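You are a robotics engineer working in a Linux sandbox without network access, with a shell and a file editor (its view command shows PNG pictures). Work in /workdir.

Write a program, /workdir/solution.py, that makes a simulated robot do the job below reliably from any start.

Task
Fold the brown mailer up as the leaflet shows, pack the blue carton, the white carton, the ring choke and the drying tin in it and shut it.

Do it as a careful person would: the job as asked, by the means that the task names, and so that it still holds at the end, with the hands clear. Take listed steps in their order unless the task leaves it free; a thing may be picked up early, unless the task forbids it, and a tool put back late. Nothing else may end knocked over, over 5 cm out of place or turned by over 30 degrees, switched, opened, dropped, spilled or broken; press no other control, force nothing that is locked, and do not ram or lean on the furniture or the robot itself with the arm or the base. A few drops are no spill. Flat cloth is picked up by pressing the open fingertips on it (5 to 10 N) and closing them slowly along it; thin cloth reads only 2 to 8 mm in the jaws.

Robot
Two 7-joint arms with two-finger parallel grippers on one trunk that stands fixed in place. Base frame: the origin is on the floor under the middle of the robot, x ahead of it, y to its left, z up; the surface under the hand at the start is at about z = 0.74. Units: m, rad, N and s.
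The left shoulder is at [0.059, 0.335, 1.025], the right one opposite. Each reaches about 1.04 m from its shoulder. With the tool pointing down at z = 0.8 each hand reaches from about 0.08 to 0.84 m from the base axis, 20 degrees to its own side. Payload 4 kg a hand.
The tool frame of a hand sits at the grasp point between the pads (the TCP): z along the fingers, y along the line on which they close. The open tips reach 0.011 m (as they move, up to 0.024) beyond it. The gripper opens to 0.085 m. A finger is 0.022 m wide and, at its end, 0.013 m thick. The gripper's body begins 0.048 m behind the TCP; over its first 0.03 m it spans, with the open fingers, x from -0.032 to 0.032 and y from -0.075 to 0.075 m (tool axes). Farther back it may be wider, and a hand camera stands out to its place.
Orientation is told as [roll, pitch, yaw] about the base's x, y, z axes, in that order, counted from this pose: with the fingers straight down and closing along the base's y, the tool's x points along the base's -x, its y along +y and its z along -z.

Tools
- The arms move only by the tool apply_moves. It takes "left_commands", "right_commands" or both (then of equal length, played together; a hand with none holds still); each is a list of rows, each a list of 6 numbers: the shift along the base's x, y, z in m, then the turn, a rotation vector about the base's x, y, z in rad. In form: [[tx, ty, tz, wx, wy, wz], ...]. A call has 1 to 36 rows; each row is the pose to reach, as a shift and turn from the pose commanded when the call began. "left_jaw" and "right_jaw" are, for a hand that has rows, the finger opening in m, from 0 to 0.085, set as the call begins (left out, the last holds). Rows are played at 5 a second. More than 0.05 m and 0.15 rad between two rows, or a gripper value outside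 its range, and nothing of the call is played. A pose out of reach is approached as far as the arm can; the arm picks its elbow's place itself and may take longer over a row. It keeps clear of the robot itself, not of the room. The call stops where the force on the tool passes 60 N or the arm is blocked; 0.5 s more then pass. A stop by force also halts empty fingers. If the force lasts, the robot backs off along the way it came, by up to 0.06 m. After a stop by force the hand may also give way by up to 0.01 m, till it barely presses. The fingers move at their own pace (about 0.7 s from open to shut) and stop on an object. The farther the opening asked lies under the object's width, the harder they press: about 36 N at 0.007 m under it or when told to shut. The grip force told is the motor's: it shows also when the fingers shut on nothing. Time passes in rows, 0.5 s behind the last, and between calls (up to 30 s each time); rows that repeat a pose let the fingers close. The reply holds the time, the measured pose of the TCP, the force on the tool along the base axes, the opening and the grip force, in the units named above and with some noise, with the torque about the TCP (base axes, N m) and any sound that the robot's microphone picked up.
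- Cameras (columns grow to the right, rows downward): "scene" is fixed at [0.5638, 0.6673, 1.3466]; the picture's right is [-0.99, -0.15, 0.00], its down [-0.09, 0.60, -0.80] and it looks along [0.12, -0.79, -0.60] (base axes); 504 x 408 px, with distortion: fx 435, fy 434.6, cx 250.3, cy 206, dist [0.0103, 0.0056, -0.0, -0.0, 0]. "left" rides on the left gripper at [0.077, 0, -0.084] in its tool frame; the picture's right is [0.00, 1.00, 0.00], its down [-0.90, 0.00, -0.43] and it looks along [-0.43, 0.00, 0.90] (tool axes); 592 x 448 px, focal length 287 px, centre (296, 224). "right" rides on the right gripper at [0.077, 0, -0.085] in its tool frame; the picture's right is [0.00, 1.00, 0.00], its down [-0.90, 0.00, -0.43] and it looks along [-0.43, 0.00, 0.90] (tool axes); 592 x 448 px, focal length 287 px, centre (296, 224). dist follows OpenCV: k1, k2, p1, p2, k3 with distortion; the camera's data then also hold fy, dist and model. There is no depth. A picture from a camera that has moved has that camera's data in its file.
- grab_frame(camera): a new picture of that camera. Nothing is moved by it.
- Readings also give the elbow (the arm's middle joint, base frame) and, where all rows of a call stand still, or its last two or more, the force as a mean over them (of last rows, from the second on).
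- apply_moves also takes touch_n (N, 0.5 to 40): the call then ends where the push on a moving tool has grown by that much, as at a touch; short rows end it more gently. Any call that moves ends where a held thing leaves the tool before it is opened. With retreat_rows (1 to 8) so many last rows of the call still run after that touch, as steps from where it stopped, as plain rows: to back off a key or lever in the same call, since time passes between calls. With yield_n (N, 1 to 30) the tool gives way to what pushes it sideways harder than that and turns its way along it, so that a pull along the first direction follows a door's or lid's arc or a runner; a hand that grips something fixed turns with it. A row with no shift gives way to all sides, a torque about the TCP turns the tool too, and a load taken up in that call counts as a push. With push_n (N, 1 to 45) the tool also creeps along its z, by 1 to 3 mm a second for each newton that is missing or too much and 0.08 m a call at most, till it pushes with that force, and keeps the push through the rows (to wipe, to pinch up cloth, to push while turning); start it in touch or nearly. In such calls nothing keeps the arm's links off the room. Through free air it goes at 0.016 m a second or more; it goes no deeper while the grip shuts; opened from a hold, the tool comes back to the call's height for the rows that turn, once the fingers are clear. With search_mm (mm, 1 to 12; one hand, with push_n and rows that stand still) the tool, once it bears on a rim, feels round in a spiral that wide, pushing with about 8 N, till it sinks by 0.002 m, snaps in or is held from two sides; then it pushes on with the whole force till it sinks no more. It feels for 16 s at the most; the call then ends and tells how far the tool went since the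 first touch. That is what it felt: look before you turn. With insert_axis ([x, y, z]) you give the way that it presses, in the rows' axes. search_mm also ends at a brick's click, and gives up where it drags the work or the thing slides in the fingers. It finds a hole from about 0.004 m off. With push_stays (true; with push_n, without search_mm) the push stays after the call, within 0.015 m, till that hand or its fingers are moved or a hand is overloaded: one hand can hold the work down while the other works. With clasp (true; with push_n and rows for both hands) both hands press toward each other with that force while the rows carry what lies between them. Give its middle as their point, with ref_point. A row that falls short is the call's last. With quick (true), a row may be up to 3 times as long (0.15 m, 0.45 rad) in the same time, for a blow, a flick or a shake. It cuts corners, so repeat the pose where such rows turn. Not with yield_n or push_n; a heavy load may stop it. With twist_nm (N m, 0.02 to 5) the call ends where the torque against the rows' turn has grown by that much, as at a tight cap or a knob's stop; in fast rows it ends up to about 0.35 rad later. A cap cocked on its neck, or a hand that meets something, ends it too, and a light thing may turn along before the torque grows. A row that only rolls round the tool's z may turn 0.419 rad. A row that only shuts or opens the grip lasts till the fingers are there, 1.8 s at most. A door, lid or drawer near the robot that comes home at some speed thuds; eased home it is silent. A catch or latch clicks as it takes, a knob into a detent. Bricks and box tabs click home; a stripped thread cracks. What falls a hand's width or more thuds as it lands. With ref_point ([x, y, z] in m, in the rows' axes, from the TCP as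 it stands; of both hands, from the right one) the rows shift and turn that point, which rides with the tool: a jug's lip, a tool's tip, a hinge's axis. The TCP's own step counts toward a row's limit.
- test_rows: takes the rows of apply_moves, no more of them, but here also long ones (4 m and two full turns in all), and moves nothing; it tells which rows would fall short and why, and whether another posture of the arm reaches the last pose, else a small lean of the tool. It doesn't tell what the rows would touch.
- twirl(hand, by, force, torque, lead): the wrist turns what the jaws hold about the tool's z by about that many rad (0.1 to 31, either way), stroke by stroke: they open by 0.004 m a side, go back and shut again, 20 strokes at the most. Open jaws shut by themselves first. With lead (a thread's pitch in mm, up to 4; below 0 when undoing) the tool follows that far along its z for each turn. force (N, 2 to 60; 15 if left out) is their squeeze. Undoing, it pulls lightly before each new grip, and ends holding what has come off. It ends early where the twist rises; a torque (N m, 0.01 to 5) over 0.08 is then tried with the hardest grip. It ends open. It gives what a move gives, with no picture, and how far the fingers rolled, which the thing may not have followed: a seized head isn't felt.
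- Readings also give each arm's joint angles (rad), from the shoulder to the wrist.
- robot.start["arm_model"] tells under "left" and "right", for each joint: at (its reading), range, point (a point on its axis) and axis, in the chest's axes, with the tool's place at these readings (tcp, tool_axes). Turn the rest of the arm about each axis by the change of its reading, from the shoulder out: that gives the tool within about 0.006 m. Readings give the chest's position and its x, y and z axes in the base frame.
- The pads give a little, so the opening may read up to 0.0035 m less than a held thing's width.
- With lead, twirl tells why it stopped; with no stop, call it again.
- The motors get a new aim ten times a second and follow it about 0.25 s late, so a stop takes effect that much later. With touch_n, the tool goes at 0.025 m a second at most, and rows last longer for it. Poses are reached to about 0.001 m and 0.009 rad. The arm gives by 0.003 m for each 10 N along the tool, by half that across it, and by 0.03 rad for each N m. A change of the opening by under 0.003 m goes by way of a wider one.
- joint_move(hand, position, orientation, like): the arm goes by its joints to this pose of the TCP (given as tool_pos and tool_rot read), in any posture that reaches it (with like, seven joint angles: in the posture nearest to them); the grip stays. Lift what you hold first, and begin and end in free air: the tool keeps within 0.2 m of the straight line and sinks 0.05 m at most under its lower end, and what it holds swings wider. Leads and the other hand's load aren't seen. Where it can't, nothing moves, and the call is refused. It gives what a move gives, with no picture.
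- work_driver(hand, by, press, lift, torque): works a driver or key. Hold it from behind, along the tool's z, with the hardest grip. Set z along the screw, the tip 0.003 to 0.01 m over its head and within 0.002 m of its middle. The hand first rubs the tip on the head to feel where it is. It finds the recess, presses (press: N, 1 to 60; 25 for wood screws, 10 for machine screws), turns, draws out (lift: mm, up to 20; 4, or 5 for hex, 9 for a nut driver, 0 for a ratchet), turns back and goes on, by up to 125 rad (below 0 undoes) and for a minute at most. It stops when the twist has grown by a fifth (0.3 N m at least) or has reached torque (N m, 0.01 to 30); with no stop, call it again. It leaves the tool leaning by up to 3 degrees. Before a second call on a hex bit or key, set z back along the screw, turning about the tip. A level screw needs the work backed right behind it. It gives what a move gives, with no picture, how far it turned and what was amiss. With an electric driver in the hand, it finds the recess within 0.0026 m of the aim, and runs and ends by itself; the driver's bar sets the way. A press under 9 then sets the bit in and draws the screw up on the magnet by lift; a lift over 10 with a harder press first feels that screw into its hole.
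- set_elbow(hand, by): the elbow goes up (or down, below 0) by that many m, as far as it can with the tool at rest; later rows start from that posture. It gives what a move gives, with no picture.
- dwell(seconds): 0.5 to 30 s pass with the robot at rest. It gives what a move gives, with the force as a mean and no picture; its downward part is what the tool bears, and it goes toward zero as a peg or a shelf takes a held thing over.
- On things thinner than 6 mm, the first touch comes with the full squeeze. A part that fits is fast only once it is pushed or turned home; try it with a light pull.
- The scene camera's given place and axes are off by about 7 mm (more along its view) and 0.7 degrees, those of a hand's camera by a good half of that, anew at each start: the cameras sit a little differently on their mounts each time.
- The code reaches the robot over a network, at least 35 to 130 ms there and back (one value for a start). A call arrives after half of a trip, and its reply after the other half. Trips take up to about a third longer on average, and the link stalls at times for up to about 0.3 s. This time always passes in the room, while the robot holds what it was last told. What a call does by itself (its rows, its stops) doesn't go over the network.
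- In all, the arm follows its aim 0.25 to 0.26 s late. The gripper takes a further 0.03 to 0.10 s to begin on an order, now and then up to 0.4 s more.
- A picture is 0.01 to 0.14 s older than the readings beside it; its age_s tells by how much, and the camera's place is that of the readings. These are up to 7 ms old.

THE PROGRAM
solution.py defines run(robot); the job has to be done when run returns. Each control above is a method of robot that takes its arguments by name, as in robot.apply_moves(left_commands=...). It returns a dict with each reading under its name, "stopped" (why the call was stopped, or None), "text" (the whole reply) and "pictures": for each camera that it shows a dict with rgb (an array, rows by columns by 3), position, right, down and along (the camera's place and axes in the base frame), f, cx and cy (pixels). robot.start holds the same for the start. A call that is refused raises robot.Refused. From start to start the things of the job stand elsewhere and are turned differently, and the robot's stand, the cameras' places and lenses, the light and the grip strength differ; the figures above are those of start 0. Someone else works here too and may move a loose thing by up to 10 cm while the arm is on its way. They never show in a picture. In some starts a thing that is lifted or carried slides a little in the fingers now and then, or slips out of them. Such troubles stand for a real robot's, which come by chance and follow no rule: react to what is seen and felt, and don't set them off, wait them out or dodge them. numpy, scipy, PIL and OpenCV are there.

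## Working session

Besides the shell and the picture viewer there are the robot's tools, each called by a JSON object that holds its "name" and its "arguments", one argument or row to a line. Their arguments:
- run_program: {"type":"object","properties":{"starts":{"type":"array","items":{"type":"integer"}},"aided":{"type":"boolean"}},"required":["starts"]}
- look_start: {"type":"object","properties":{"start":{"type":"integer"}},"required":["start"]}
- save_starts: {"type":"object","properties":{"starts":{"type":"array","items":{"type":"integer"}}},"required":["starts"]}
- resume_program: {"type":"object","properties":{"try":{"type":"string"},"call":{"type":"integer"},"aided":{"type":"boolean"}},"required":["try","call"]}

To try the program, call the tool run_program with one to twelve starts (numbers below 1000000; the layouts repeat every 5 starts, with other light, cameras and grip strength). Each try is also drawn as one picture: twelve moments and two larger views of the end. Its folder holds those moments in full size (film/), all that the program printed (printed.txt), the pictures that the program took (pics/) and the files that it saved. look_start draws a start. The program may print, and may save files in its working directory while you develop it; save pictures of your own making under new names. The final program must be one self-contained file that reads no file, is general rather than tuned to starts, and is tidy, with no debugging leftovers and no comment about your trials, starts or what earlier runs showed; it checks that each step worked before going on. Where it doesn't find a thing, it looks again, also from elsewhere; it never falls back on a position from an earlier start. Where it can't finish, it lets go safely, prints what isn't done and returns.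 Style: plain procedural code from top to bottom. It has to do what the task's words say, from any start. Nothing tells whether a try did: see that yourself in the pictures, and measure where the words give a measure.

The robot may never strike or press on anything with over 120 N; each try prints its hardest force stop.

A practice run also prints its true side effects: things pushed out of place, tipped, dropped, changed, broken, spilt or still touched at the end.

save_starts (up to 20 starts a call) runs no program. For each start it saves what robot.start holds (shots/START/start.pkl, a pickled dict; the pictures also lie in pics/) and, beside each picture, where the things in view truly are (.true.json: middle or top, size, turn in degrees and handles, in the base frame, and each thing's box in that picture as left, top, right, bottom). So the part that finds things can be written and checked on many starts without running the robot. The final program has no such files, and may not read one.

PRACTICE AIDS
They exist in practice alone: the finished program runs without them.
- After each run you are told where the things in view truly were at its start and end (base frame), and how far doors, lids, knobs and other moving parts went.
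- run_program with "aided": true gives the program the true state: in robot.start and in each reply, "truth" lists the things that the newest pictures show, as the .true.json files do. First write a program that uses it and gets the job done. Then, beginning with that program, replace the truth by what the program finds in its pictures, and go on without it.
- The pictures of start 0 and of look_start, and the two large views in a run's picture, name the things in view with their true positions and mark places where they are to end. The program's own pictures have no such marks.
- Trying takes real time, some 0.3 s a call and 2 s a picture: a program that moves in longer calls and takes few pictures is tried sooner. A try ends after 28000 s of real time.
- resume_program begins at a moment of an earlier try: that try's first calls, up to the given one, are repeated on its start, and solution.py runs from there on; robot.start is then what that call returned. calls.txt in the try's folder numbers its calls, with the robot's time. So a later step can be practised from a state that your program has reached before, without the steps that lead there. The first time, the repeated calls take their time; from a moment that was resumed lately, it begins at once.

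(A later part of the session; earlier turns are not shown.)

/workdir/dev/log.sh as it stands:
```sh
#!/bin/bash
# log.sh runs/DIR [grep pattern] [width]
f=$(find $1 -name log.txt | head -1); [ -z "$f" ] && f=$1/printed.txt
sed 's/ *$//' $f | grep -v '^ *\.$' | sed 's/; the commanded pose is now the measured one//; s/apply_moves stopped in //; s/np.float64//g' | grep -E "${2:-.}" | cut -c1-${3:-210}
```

```bash
cd /workdir; dev/log.sh runs/040_start20 . 230 | grep -v 'left the tool' | head -150
```

```text
  see [14] blue carton 0.97 [639, -344, 120] [-0.4 -0.3 -0.9]
  see [14] white carton 0.94 [703, 284, 85] [ 2.  -0.3 -1.5]
  see [14] ring choke 0.87 [541, 217, 43] [ 1.2  0.4 -0. ]
  see [14] drying tin 0.88 [725, -274, 93] [ 0.9 -0.4 -0. ]
SURVEY {'x': 610.0, 'y': -41.8, 'yaw': -4.4, 'table': 740.2, 'edge': 479.8}
STEP [15] fold_back_wall () 0
  see [17] ring choke 0.91 [541, 217, 17] [ 0.8  0.  -0. ]
[20] 35s picked ring choke | l [542, 218, 747] F[0.1, 0.0, -0.1] w37.6 e0.30 |  M[610, -42, 741] y-4 t0
   !22 row 10 (left hand): the force on the tool changed by as much as was asked; the commanded pose now lies on the row's lin
[22] 41s down | l [540, 341, 747] F[-0.5, -0.5, -0.5] w37.6 e0.38 |  M[610, -42, 741] y-4 t0
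LOOK [31] 61s q=0.06 (555,-5,-0.7) [-0.2  0.4  0.3]
[34] 73s tipped | r [-110, 0, -3] F[0.5, -0.8, 2.3] w50.0 e0.08 | FW=-3.4 M[549, -4, 768] y0 t21
[38] 82s held | l [170, 80, 90] F[-0.4, 0.1, -2.9] w19.8 e0.43 | r [-7, 0, 12] F[2.5, -0.2, 11.1] w50.4 e0.06 | BW=30.0 L=8.4 M[553, -5, 742] y-1 t1
   !39 limit left 7
[39] 89s lid | l [-41, 80, 83] F[4.4, -1.8, 8.7] w20.3 e0.62 | r [-9, 1, 12] F[-0.1, 0.0, 8.8] w50.4 e0.06 | BW=135.7 L=1.7 LBE=-2.5 M[551, -4, 741] y0 t0
LOOK [48] 120s q=0.06 (550,-4,-0.1) [-0.2 -0.3 -0.1] BW=78 L=3
STEP [48] fold_front_wall () 0
[51] 132s hold | r [-25, 14, 6] F[-4.3, -2.2, 15.8] w0.0 e-0.24 | BW=78.8 M[550, -4, 741] y0 t0
[53] 137s front 40 | l [-97, 18, 16] F[-0.9, 0.9, -5.0] w0.0 e-0.04 | r [-23, 14, 6] F[-2.7, -0.4, 14.9] w0.0 e-0.24 | BW=76.8 FW=36.6 M[552, -4, 741] y0 t0
[54] 139s front 85 | l [-72, 18, 41] F[-3.8, 0.1, -2.6] w0.0 e0.01 | r [-21, 14, 6] F[-1.1, 0.3, 13.8] w0.0 e-0.24 | BW=75.9 FW=78.8 M[554, -4, 741] y-1 t0
[56] 144s hold | l [-97, 19, 16] F[0.1, -0.3, 0.3] w0.0 e-0.03 | r [16, 12, 6] F[-4.0, -3.3, 14.6] w0.0 e-0.25 | BW=75.8 FW=38.8 M[553, -4, 741] y0 t0
[57] 146s front 85 | l [-72, 19, 39] F[-2.7, -0.3, -2.4] w0.0 e0.01 | r [18, 13, 6] F[-1.6, -1.9, 13.0] w0.0 e-0.25 | BW=75.0 FW=77.2 M[555, -3, 741] y-1 t0
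[58] 149s front 135 | l [-35, 18, 34] F[-3.2, 1.1, 0.8] w0.0 e0.02 | r [19, 13, 6] F[0.0, -0.4, 12.6] w0.0 e-0.25 | BW=74.9 FW=122.2 M[555, -3, 741] y-1 t0
LOOK [65] 176s q=0.07 (555,-4,-1.1) [ 0.2 -0.1 -0.1] FW=72 BW=75
STEP [65] fold_ears [1] 0
[68] 183s pinched | r [-67, -19, 24] F[0.4, 0.0, 1.3] w2.8 e-0.29 | BW=74.4 FW=71.3 M[555, -3, 742] y-1 t0
[69] 184s pressed | r [-66, -20, 24] F[1.5, -1.5, 3.1] w3.1 e-0.29 | BW=72.4 FW=71.4 M[555, -4, 742] y-1 t0
[72] 193s ear 90 | l [-36, 102, 36] F[0.2, 0.6, -0.8] w0.0 e0.44 | r [-68, -19, 23] F[-2.4, 0.0, 10.4] w3.1 e-0.29 | BW=66.9 FW=71.5 LFE=90.5 M[554, -3, 742] y-1 t0
[73] 195s ear 150 | l [-44, 74, 35] F[0.7, -0.2, 0.2] w0.0 e0.43 | r [-68, -18, 23] F[-2.2, 2.0, 6.9] w3.1 e-0.29 | BW=66.3 FW=71.4 LFE=146.8 M[553, -2, 742] y0 t0
[75] 201s ear done | BW=66.4 FW=71.3 LFE=84.2 M[554, -2, 742] y-1 t0
[78] 208s ear 90 | l [34, 104, 35] F[-0.4, 1.1, -0.5] w0.0 e0.48 | r [-67, -19, 22] F[-1.0, 0.8, 6.2] w2.8 e-0.29 | BW=74.1 FW=71.5 LBE=90.7 LFE=84.1 M[554, -3, 742] y-1 t0
[79] 211s ear 150 | l [42, 74, 33] F[-0.9, 1.0, 0.5] w0.0 e0.46 | r [-67, -19, 22] F[0.3, 2.9, 2.5] w2.8 e-0.29 | BW=63.8 FW=71.5 LBE=139.9 LFE=84.1 M[554, -3, 742] y-1 t0
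[81] 216s ear done | BW=63.5 FW=71.4 LBE=77.5 LFE=84.0 M[554, -3, 742] y-1 t0
   !84 apply_moves [0.2868, -0.5219, 1.3235]
LOOK [86] 223s q=0.07 (555,-4,-0.9) [ 0.7 -0.7  0.1] FW=71 BW=64 LFE=82(84) LBE=83(78)
  see [86] white carton 0.73 [665, -108, 74] [ -35.8 -391.8  -11.9]
STEP [86] fold_ears [-1] 0
[89] 231s pinched | l [-67, 20, 23] F[0.8, 0.6, 0.9] w2.7 e0.29 | BW=63.9 FW=71.1 LBE=77.5 LFE=84.0 M[554, -3, 742] y-1 t0
[90] 233s pressed | l [-67, 19, 23] F[0.0, -2.8, 8.3] w3.2 e0.29 | BW=64.6 FW=71.0 LBE=77.4 LFE=84.0 M[554, -5, 742] y-1 t0
   !91 set_elbow  right hand out of reach, approached as far as the arm can: row 1
   !91 set_elbow [0.3, -0.4484, 1.3488]
[94] 243s ear 90 | r [-36, -101, 36] F[-0.2, -1.5, 0.0] w0.1 e-0.40 | l [-68, 20, 23] F[-3.7, -0.7, 12.2] w3.2 e0.29 | BW=65.6 FW=71.1 LBE=77.2 LFE=83.9 RFE=91.0 M[553, -4, 742] y-1 t0
[95] 245s ear 150 | r [-43, -73, 35] F[0.5, -1.2, -0.6] w0.1 e-0.38 | l [-69, 19, 23] F[-1.4, -2.5, 7.6] w3.2 e0.29 | BW=65.7 FW=71.0 LBE=77.2 LFE=83.9 RFE=145.7 M[552, -5, 742] y-2 t0
[97] 251s ear done | BW=65.9 FW=71.0 LBE=77.2 LFE=83.9 RFE=83.6 M[553, -5, 742] y-1 t0
[100] 258s ear 90 | r [41, -103, 38] F[-0.1, -1.2, 0.5] w0.1 e-0.42 | l [-68, 19, 23] F[-0.3, -0.9, 6.9] w2.8 e0.29 | BW=72.6 FW=75.5 LFE=83.9 RBE=91.5 RFE=83.5 M[553, -4, 746] y-1 t4
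[101] 261s ear 150 | r [49, -72, 35] F[0.4, -0.6, 0.2] w0.1 e-0.40 | l [-67, 20, 22] F[-0.1, -2.3, 6.5] w2.8 e0.29 | BW=61.8 FW=70.9 LFE=83.9 RBE=148.2 RFE=83.5 M[554, -4, 742] y-1 t0
[103] 266s ear done | FW=71.0 LBE=77.2 LFE=83.9 RBE=83.7 RFE=83.4 M[553, -5, 742] y-1 t0
LOOK [108] 273s q=0.06 (552,-6,-1.7) [ 0.2 -0.8  0.3] FW=70 BW=61 RFE=83(83) RBE=83(84)
STEP [108] crease_side [-1] 0
[111] 282s pinched | l [-67, 19, 24] F[-0.1, -0.4, 0.3] w2.8 e0.28 | BW=61.3 FW=70.2 LBE=77.2 LFE=83.9 RBE=83.6 RFE=83.4 M[552, -5, 742] y-2 t0
[112] 283s pressed | l [-67, 19, 24] F[1.1, -1.3, 1.8] w2.8 e0.28 | BW=63.0 FW=69.9 LBE=77.2 LFE=83.9 RBE=83.6 RFE=83.4 M[552, -6, 742] y-2 t0
   !114 apply_moves [0.3655, -0.5343, 1.2278]
[115] 288s rocked | l [-61, 26, 38] F[-0.6, 0.6, 1.5] w2.6 e0.41 | BW=66.1 FW=87.9 LBE=77.1 LFE=83.9 LOW=9.6 RFE=83.4 M[551, -3, 758] y-2 t10
   !116 set_elbow  right hand out of reach, approached as far as the arm can: row 1
   !116 set_elbow [0.3763, -0.5109, 1.236]
[118] 293s flat | r [0, -205, 13] F[0.4, -1.2, -0.8] w0.1 e-0.50 | l [-59, 19, 25] F[-0.6, -1.0, 6.7] w2.6 e0.32 | BW=66.2 FW=87.7 LBE=77.1 LFE=83.9 RBE=83.5 RFE=83.4 RIW=5.3 ROW=10.7 RWT=6.0 M[553, -5, 742] y-2 t0
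[119] 298s creased | r [0, -79, 99] F[-0.2, -1.7, 0.4] w0.1 e-0.42 | l [-59, 20, 25] F[-0.2, -0.3, 6.9] w2.6 e0.32 | FW=87.7 LBE=77.1 LFE=83.9 RBE=92.3 RFE=90.1 RIW=12.8 ROW=90.5 RWT=17.3 M[553, -5, 742] y-1 t0
LOOK [127] 308s q=0.06 (554,-5,-2.4) [ 0.  -0.4 -0.4] FW=72 BW=67 ROW=44(44) RWT=6(5) RIW=-0(1)
STEP [127] lock_side [-1] 0
[129] 316s laid | l [3, 87, 72] F[0.1, -0.2, 0.5] w85.1 e0.56 | BW=67.1 FW=72.6 LBE=77.1 LFE=83.8 M[554, -5, 741] y-2 t0
[131] 318s borne | l [4, 87, 72] F[-1.4, 1.1, 6.1] w85.1 e0.56 | BW=66.8 FW=72.8 LBE=77.0 LFE=83.8 M[554, -5, 741] y-2 t0
[132] 320s ears 72 | l [1, 86, 70] F[0.3, -0.5, 4.9] w71.3 e0.57 | BW=75.8 FW=75.1 LBE=79.4 LFE=84.5 M[554, -5, 742] y-2 t0
[133] 321s ears 59 | l [1, 86, 68] F[0.5, -1.4, 6.7] w58.0 e0.57 | BW=82.3 FW=81.6 LBE=78.8 LFE=84.3 M[554, -5, 742] y-2 t0
[134] 323s ears 46 | l [1, 86, 65] F[0.4, -0.4, 6.1] w44.0 e0.56 | BW=89.1 FW=88.9 LBE=78.4 LFE=83.9 M[554, -5, 742] y-2 t0
[135] 324s ears 33 | l [2, 86, 64] F[2.6, -1.5, 7.4] w31.1 e0.57 | BW=92.3 FW=84.5 LBE=78.1 LFE=83.2 M[553, -5, 742] y-2 t0
[136] 325s eased | l [1, 87, 66] F[0.4, 0.9, 7.9] w42.0 e0.56 | BW=87.6 FW=78.8 LBE=77.0 LFE=82.4 M[553, -5, 741] y-2 t0
[139] 336s rolled | r [0, -81, 13] F[-0.6, 1.9, 0.7] w44.8 e-0.28 | l [2, 87, 66] F[1.0, -0.6, 8.0] w42.0 e0.56 | LBE=77.1 LFE=82.9 RBE=89.3 RFE=89.1 RIW=88.3 ROW=88.2 RWT=56.2 M[553, -4, 741] y-2 t0
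[143] 342s close | r [0, -95, 14] F[-0.9, -2.5, -1.9] w10.0 e-0.28 | l [2, 88, 65] F[0.2, 1.8, 6.5] w42.0 e0.57 | LBE=75.6 LFE=81.2 LOW=2.2 RBE=89.9 RFE=90.0 RIW=121.4 ROW=90.5 RWT=57.1 M[552, -6, 745] y-2 t2
[144] 344s firm | r [0, -96, 14] F[0.2, -2.9, -2.9] w9.1 e-0.28 | l [2, 87, 65] F[0.8, 1.1, 7.4] w41.5 e0.57 | LBE=75.8 LFE=81.2 LOW=2.0 RBE=89.9 RFE=89.9 RIW=120.4 ROW=90.4 RWT=59.1 M[552, -6, 745] y-2 t2
[146] 347s drag | r [1, -95, 8] F[-0.1, -2.2, 1.7] w9.2 e-0.29 | l [1, 86, 66] F[0.7, -0.3, 7.5] w42.0 e0.57 | LBE=75.9 LFE=80.3 RBE=89.9 RFE=90.0 RIW=119.7 ROW=90.4 RWT=59.8 M[552, -6, 741] y-2 t0
[148] 350s open | r [0, -82, 14] F[1.2, 0.3, 0.6] w45.2 e-0.28 | l [1, 87, 66] F[-1.1, 1.0, 7.0] w42.0 e0.57 | LBE=75.3 LFE=79.4 RBE=89.3 RFE=89.0 RIW=98.3 ROW=87.3 RWT=43.5 M[553, -6, 741] y-2 t0
[152] 358s press | r [1, -96, 51] F[-0.1, -4.7, 6.8] w31.9 e-0.31 | l [1, 87, 64] F[0.7, 0.0, 6.2] w42.3 e0.57 | LBE=48.0 LFE=67.2 LOW=2.5 RBE=98.9 RFE=107.2 RIW=124.6 ROW=91.0 RWT=-4.0 M[553, -19, 741] y-1 t0
Trying to lock the right wall: the right hand found nothing to press on.
STEP [153] lock_side [-1] 1
   !159 row 17 (right hand): the arm was blocked (upper arm on something outside) the right upper arm leant on something, up to 23 N:  heard: thud, thud heard: thud, thud
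   !159 apply_moves [0.2991, -0.6304, 1.192]
   !159 limit right 7
   !160 set_elbow  right hand out of reach, approached as far as the arm can: row 1
   !160 set_elbow [0.2993, -0.6295, 1.1945]
   !161 row 1 (right hand): the arm was blocked (upper arm on something outside) the right upper arm leant on something, up to 47 N:
   !161 apply_moves [0.3111, -0.628, 1.1849]
   !161 limit right 7
Trying to lock the right wall: the mailer cannot be made out.
STEP [186] lock_side [-1] 2
   !197 limit right 4
   !205 apply_moves  right hand out of reach, approached as far as the arm can: row 16 (row 16: joint 4 at its end (1 is at the shoulder); short by 0.009 m and 0.052 rad)
   !205 limit right 4
Trying to lock the right wall: joint_move was refused: it found no way there; nothing moved.
STEP [207] lock_side [-1] 3
   !208 limit right 4
   !211 apply_moves  right hand out of reach, approached as far as the arm can: row 5 (row 5: joint 4 at its end (1 is at the shoulder); short by 0.023 m and 0.0 rad)
   !211 limit right 4
   !212 apply_moves  right hand out of reach, approached as far as the arm can: row 1 (row 1: joint 4 at its end (1 is at the shoulder); short by 0.022 m and 0.0 rad)
   !212 limit right 4
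Trying to lock the right wall: joint_move was refused: it found no way there; nothing moved.
STEP [214] lock_side [-1] 4
   !216 apply_moves  right hand out of reach, approached as far as the arm can: row 4 (row 4: joint 4 at its end (1 is at the shoulder); short by 0.023 m and 0.0 rad)
   !216 limit right 4
   !217 apply_moves  right hand out of reach, approached as far as the arm can: row 1 (row 1: joint 4 at its end (1 is at the shoulder); short by 0.021 m and 0.0 rad)
   !217 limit right 4
Trying to lock the right wall: joint_move was refused: it found no way there; nothing moved.
   !221 apply_moves  right hand out of reach, approached as far as the arm can: row 4 (row 4: joint 4 at its end (1 is at the shoulder); short by 0.021 m and 0.0 rad)
   !221 limit right 4
Not done: lock the right wall, raise the left wall, lock the left wall, pack the blue carton, pack the white carton, pack the ring choke, pack the drying tin, fold in the right wing, fold in the left wing, shut the lid.
```

View /workdir/runs/040_start20/film.png

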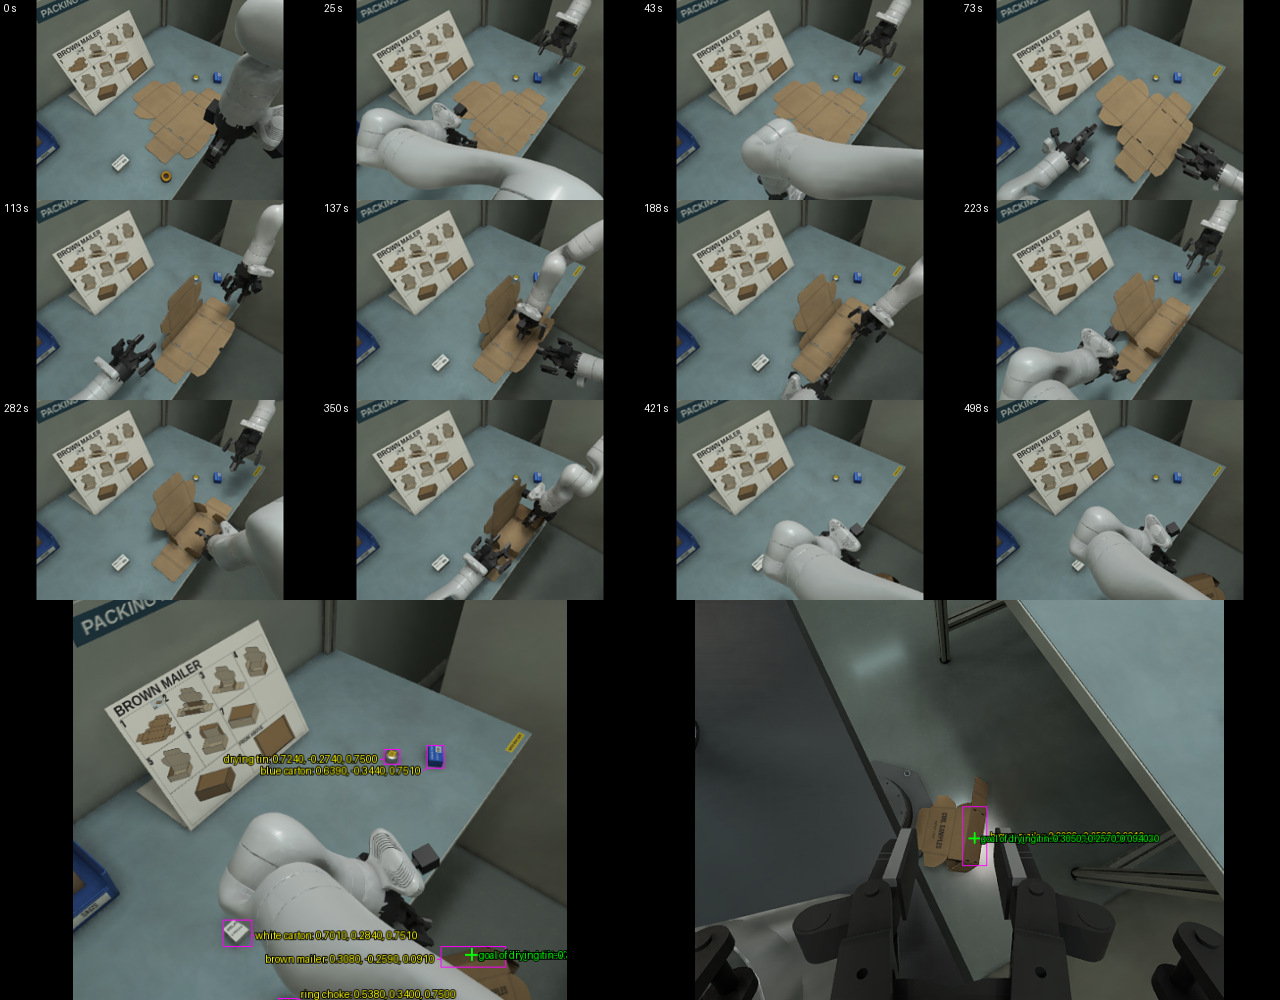

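```bash
cd /workdir; for k in 037_start2 038_start0 038_start1 038_start2 038_start3 038_start4; do echo $k; dev/log.sh runs/$k 'laid|borne \| l \[.*w8|ears [0-9]|eased' 150 | sed 's/ e0\.[0-9]*//; s/M\[.*//' | head -7; done
```

```text
037_start2
[3] 239s laid | l [4, 89, 73] F[-0.4, 0.5, 2.6] w85.4 | BW=67.1 FW=74.1 
[5] 241s borne | l [4, 90, 72] F[-0.6, 0.2, 5.4] w85.4 | BW=67.3 FW=74.0 
[7] 242s ears 73 | l [1, 89, 71] F[0.3, -0.1, 4.9] w71.3 | BW=76.7 FW=77.2 
[9] 244s ears 60 | l [0, 88, 69] F[0.3, -0.3, 4.9] w58.7 | BW=82.2 FW=82.7 
[11] 245s ears 48 | l [0, 88, 66] F[1.0, -1.0, 6.3] w45.8 | BW=87.7 FW=88.4 
[13] 247s ears 35 | l [-1, 88, 64] F[0.2, -1.1, 6.1] w35.9 | BW=92.0 FW=92.3 
[15] 248s eased | l [0, 88, 67] F[0.6, -0.5, 6.4] w44.4 | BW=87.1 FW=88.5 
038_start0
[136] 301s creased | r [-1, -81, 99] F[0.5, -1.9, 0.1] w0.1 e-0.41 | l [-58, 20, 25] F[0.5, 0.4, 6.2] w3.0 | FW=87.6 LBE=78.1 LFE=82.0 RBE=92.2 
[147] 319s laid | l [3, 87, 72] F[-0.2, 0.2, 0.8] w84.7 | BW=66.2 FW=73.0 LBE=79.4 LFE=82.0 
[148] 320s borne | l [3, 87, 72] F[0.0, 0.9, 4.2] w84.7 | BW=66.2 FW=73.0 LBE=79.5 LFE=81.8 
[149] 321s ears 72 | l [1, 87, 71] F[0.6, -0.8, 4.1] w72.1 | BW=74.7 FW=74.9 LBE=78.6 LFE=79.3 
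[150] 322s ears 59 | l [0, 86, 69] F[-0.4, -0.8, 4.4] w57.7 | BW=80.3 FW=81.0 LBE=77.8 LFE=80.6 
[151] 324s ears 46 | l [0, 87, 67] F[-0.4, -0.7, 5.7] w45.8 | BW=86.2 FW=87.0 LBE=76.0 LFE=79.0 
[152] 325s ears 34 | l [-1, 87, 64] F[-0.4, -0.7, 4.4] w33.3 | BW=92.1 FW=92.3 LBE=76.0 LFE=79.1 
038_start1
[156] 329s creased | r [0, -79, 100] F[0.1, -1.8, 0.3] w0.0 e-0.39 | l [-58, 21, 25] F[0.2, 1.0, 7.8] w2.8 | FW=87.6 LBE=77.7 LFE=83.3 RBE=92.1 
[167] 345s laid | l [5, 87, 73] F[0.3, 0.1, 0.3] w84.7 | BW=65.3 FW=73.6 LBE=77.7 LFE=83.3 
[168] 346s borne | l [5, 87, 72] F[-0.2, 0.4, 4.5] w84.7 | BW=65.3 FW=73.6 LBE=77.8 LFE=83.3 
[169] 348s ears 72 | l [1, 87, 71] F[0.8, -0.5, 4.8] w71.8 | BW=75.0 FW=72.6 LBE=78.1 LFE=79.8 
[170] 349s ears 59 | l [1, 86, 69] F[1.0, -0.9, 5.4] w56.4 | BW=82.4 FW=79.6 LBE=78.5 LFE=80.6 
[171] 351s ears 46 | l [1, 86, 67] F[1.3, -0.8, 6.4] w46.3 | BW=86.0 FW=85.2 LBE=78.1 LFE=80.5 
[172] 352s ears 33 | l [0, 86, 64] F[1.4, -0.9, 5.7] w31.5 | BW=92.3 FW=92.2 LBE=77.9 LFE=79.6 
038_start2
[137] 306s creased | r [0, -79, 98] F[0.4, -2.1, -0.0] w0.1 e-0.39 | l [-60, 21, 25] F[-0.7, 1.7, 6.0] w3.3 | FW=87.6 LBE=80.3 LFE=83.7 RBE=92.2
[150] 325s laid | l [3, 87, 72] F[0.1, 0.1, 2.2] w85.0 | BW=67.6 FW=73.2 LBE=80.4 LFE=83.7 RWT=3.8 
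[151] 327s borne | l [3, 87, 72] F[-0.3, 0.6, 5.6] w85.0 | BW=67.6 FW=73.2 LBE=80.5 LFE=83.7 RWT=3.8 
[152] 328s ears 73 | l [1, 87, 71] F[1.2, 0.1, 5.5] w72.2 | BW=75.9 FW=77.0 LBE=79.8 LFE=82.9 
[153] 330s ears 60 | l [1, 86, 69] F[-0.4, -0.5, 4.6] w60.2 | BW=81.8 FW=82.4 LBE=81.0 LFE=82.7 
[154] 331s ears 48 | l [0, 86, 67] F[0.2, -0.9, 4.7] w47.6 | BW=87.2 FW=88.0 LBE=79.6 LFE=82.0 
[155] 332s ears 36 | l [0, 86, 64] F[-1.0, -0.7, 4.7] w35.7 | BW=92.3 FW=92.3 LBE=79.7 LFE=82.4 
038_start3
[147] 326s creased | r [0, -79, 99] F[-0.0, -1.9, 0.3] w0.3 e-0.41 | l [-58, 20, 25] F[-0.1, 0.8, 7.9] w2.9 | BW=66.5 FW=87.5 LBE=78.3 LFE=83.9 
[156] 339s laid | l [3, 87, 72] F[-0.1, 0.5, 1.0] w85.2 | BW=67.0 FW=73.4 LBE=79.1 LFE=83.9 RWT=3.5 
[157] 340s borne | l [3, 87, 72] F[-0.4, 0.7, 5.2] w85.2 | BW=67.0 FW=73.4 LBE=79.2 LFE=83.9 RWT=3.5 
[158] 342s ears 72 | l [0, 86, 71] F[1.0, -0.4, 5.0] w72.0 | BW=75.5 FW=75.6 LBE=80.9 LFE=83.1 
[159] 343s ears 60 | l [0, 86, 69] F[0.4, -0.4, 4.0] w59.8 | BW=81.4 FW=81.2 LBE=80.6 LFE=83.0 
[160] 345s ears 47 | l [0, 86, 66] F[-0.8, -0.4, 5.6] w47.3 | BW=87.1 FW=87.3 LBE=80.4 LFE=82.9 
[161] 346s ears 35 | l [-1, 86, 65] F[-0.9, -1.0, 5.6] w34.8 | BW=91.4 FW=92.3 LBE=79.3 LFE=82.3 
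038_start4
[138] 321s creased | r [-1, -80, 99] F[0.7, -1.5, 0.6] w0.0 e-0.38 | l [-60, 20, 25] F[-0.9, 0.6, 8.3] w2.9 | FW=87.8 LBE=80.9 LFE=82.7 RBE=92.3
[151] 341s laid | l [2, 87, 72] F[-0.1, -0.4, 0.9] w84.7 | BW=67.3 FW=73.6 LBE=80.9 LFE=82.7 
[152] 343s borne | l [2, 87, 72] F[-0.5, 0.8, 6.5] w84.7 | BW=67.2 FW=73.8 LBE=80.9 LFE=82.7 
[153] 344s ears 73 | l [0, 86, 71] F[0.6, -0.5, 6.0] w72.4 | BW=75.4 FW=75.3 LBE=83.2 LFE=83.0 
[154] 346s ears 60 | l [0, 85, 69] F[-0.1, -0.6, 5.4] w59.2 | BW=82.2 FW=81.6 LBE=83.5 LFE=83.3 
[155] 347s ears 48 | l [-1, 86, 66] F[0.9, -1.2, 5.5] w46.1 | BW=88.3 FW=88.3 LBE=82.7 LFE=82.8 
[156] 348s ears 35 | l [-1, 85, 64] F[-0.6, -0.8, 6.8] w36.3 | BW=91.9 FW=92.3 LBE=82.4 LFE=82.6 
```

```bash
cd /workdir; dev/log.sh runs/038_start1 'rolled|close|drag|open|press \||click|firm' 200 | sed 's/ e-*0\.[0-9]*//g; s/| [lr] \[[^|]*w4[0-9]\.[0-9] | \([LRBF]\)/| \1/' | head -24;  dev/log.sh runs/038_start2 'close|drag|open|press \||click|firm' 200 | sed 's/ e-*0\.[0-9]*//g' | head -6
```

```text
[179] 365s rolled | r [-2, -82, 14] F[0.6, 1.4, 0.8] w45.2 | LBE=79.9 LFE=80.9 RBE=89.7 RFE=89.7 RIW=49.1 ROW=90.1 RWT=98.8 M[552, 2, 741] y-1 t0
[180] 367s close 32 | r [-1, -86, 13] F[-0.0, 1.9, -0.3] w32.4 | LBE=79.3 LFE=80.5 RBE=89.6 RFE=89.6 RIW=60.0 ROW=90.0 RWT=98.4 M[552, 1, 743] y-1 
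[182] 370s close 23 | r [-1, -90, 13] F[-0.9, -0.4, 0.4] w23.3 | LBE=75.4 LFE=77.0 RBE=89.4 RFE=89.4 RIW=78.7 ROW=88.8 RWT=86.2 M[553, 0, 742] y0 t
[183] 372s close 16 | r [0, -93, 14] F[0.4, -0.6, 0.5] w17.8 | LBE=76.2 LFE=77.5 RBE=89.5 RFE=89.5 RIW=95.6 ROW=89.1 RWT=75.3 M[553, 0, 742] y0 t0
[184] 373s close 8 | r [-1, -95, 15] F[0.7, -0.1, -0.6] w9.2 | LBE=78.2 LFE=79.2 RBE=89.6 RFE=89.6 RIW=108.4 ROW=89.9 RWT=71.8 M[553, 1, 742] y0 t0
[185] 375s drag 11 | r [0, -95, 14] F[-1.3, -0.8, 5.7] w9.5 | LBE=78.1 LFE=79.2 RBE=89.6 RFE=89.6 RIW=107.8 ROW=89.9 RWT=72.4 M[553, 1, 741] y0 t0
[186] 377s drag 7 | r [0, -95, 13] F[-3.7, -3.1, 12.9] w9.1 | LBE=78.1 LFE=79.2 RBE=89.6 RFE=89.6 RIW=106.8 ROW=90.0 RWT=73.4 M[553, 1, 741] y0 t0
[187] 378s open | r [-1, -83, 12] F[0.5, -1.4, 1.3] w45.6 | LBE=90.3 LFE=91.6 RBE=89.5 RFE=89.5 RIW=102.9 ROW=89.7 RWT=76.2 M[554, 10, 741] y0 t0
   !192 apply_moves  heard: click, click heard: click, click
[219] 433s rolled | l [-1, 82, 13] F[0.2, -1.2, 0.7] w45.4 | r [-59, -18, 25] F[-0.4, -0.7, 5.4] w3.3 | FW=87.5 LBE=89.7 LFE=89.7 LIW=48.3 LOW=90.1 LWT=98.5 RFE=89.5 RIW=94.1 ROW=89.5 RWT
[220] 435s close 32 | l [0, 87, 15] F[-0.4, -1.5, 0.3] w32.5 | r [-59, -17, 25] F[0.7, 1.9, 5.2] w3.3 | FW=87.5 LBE=89.6 LFE=89.6 LIW=57.3 LOW=89.9 LWT=98.5 RFE=89.5 RIW=94.1 ROW=89.5 RWT
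[221] 436s close 23 | l [1, 89, 14] F[-0.5, -3.4, 1.7] w25.3 | r [-59, -17, 24] F[0.5, 2.1, 5.1] w3.3 | FW=87.5 LBE=89.4 LFE=89.4 LIW=68.0 LOW=89.0 LWT=93.8 RFE=89.5 RIW=94.1 ROW=89.5 RWT
[222] 438s close 16 | l [1, 92, 15] F[0.3, -2.4, 2.5] w19.2 | r [-59, -17, 24] F[0.5, 2.6, 5.4] w3.3 | FW=87.5 LBE=89.4 LFE=89.4 LIW=89.6 LOW=88.9 LWT=79.1 RFE=89.5 RIW=94.1 ROW=89.5 RWT=
[223] 439s close 8 | l [1, 95, 16] F[-0.1, -1.1, 3.3] w10.6 | r [-59, -18, 25] F[-0.2, 0.9, 5.7] w2.8 | FW=87.5 LBE=89.6 LFE=89.6 LIW=109.5 LOW=89.9 LWT=69.3 RFE=89.5 RIW=94.1 ROW=89.5 RW
   !224 apply_moves  heard: click, click heard: click, click
[224] 440s drag 11 | l [1, 95, 14] F[-2.2, 0.1, 7.4] w9.7 | r [-59, -18, 25] F[-0.2, 0.8, 4.8] w2.8 | FW=87.5 LBE=89.5 LFE=89.5 LIW=100.1 LOW=89.7 LWT=80.2 RFE=89.5 RIW=94.1 ROW=89.5 RWT=
[225] 442s drag 7 | l [2, 95, 12] F[-1.0, -0.1, 9.6] w9.7 | r [-59, -18, 25] F[0.0, 0.8, 5.0] w2.8 | FW=87.5 LBE=89.6 LFE=89.6 LIW=100.1 LOW=89.9 LWT=80.3 RFE=89.5 RIW=94.1 ROW=89.5 RWT=8
[226] 443s open | l [1, 83, 12] F[-0.0, -0.2, -0.2] w45.3 | r [-59, -19, 24] F[-0.4, 0.4, 5.6] w3.3 | FW=87.6 LBE=89.5 LFE=89.5 LIW=98.9 LOW=89.6 LWT=80.3 RFE=89.5 RIW=94.1 ROW=89.5 RWT=8
[164] 349s close 32 | r [0, -87, 13] F[0.1, 1.7, -0.6] w32.7 | l [1, 87, 66] F[0.1, 0.0, 5.6] w44.7 | FW=88.7 LBE=78.9 LFE=81.9 LOW=1.8 RBE=89.6 RFE=89.6 RIW=59.7 ROW=90.0 RWT=98.9 M[549,
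[165] 350s close 23 | r [-1, -90, 14] F[0.4, 2.6, 0.2] w27.5 | l [0, 87, 66] F[0.1, -0.9, 5.0] w44.7 | FW=88.8 LBE=73.9 LFE=77.4 LOW=1.9 RBE=89.4 RFE=89.5 RIW=67.8 ROW=89.0 RWT=93.9 M[549
[166] 352s close 16 | r [0, -94, 14] F[0.2, -0.4, 0.7] w20.6 | l [0, 87, 66] F[-0.2, -0.5, 5.5] w44.7 | LBE=71.2 LFE=74.2 LOW=1.7 RBE=89.4 RFE=89.5 RIW=88.1 ROW=88.9 RWT=80.0 M[549, 3, 74
[167] 354s close 8 | r [0, -97, 15] F[0.0, -2.0, 0.2] w13.6 | l [1, 88, 66] F[-0.7, 0.4, 5.0] w44.7 | LBE=72.4 LFE=75.4 LOW=1.8 RBE=89.5 RFE=89.5 RIW=105.6 ROW=89.6 RWT=70.0 M[549, 5, 744
[168] 356s drag 11 | r [0, -96, 11] F[-0.1, -2.9, 0.0] w11.5 | l [1, 88, 66] F[0.2, 0.9, 5.5] w44.7 | LBE=73.2 LFE=76.2 RBE=89.5 RFE=89.6 RIW=108.1 ROW=89.8 RWT=69.7 M[549, 6, 742] y0 t1
[169] 358s drag 7 | r [0, -96, 9] F[-0.3, -3.8, 5.2] w11.2 | l [1, 88, 66] F[0.1, 0.6, 5.6] w44.4 | LBE=73.4 LFE=76.3 RBE=89.6 RFE=89.6 RIW=108.5 ROW=89.8 RWT=69.6 M[549, 7, 741] y0 t0
```

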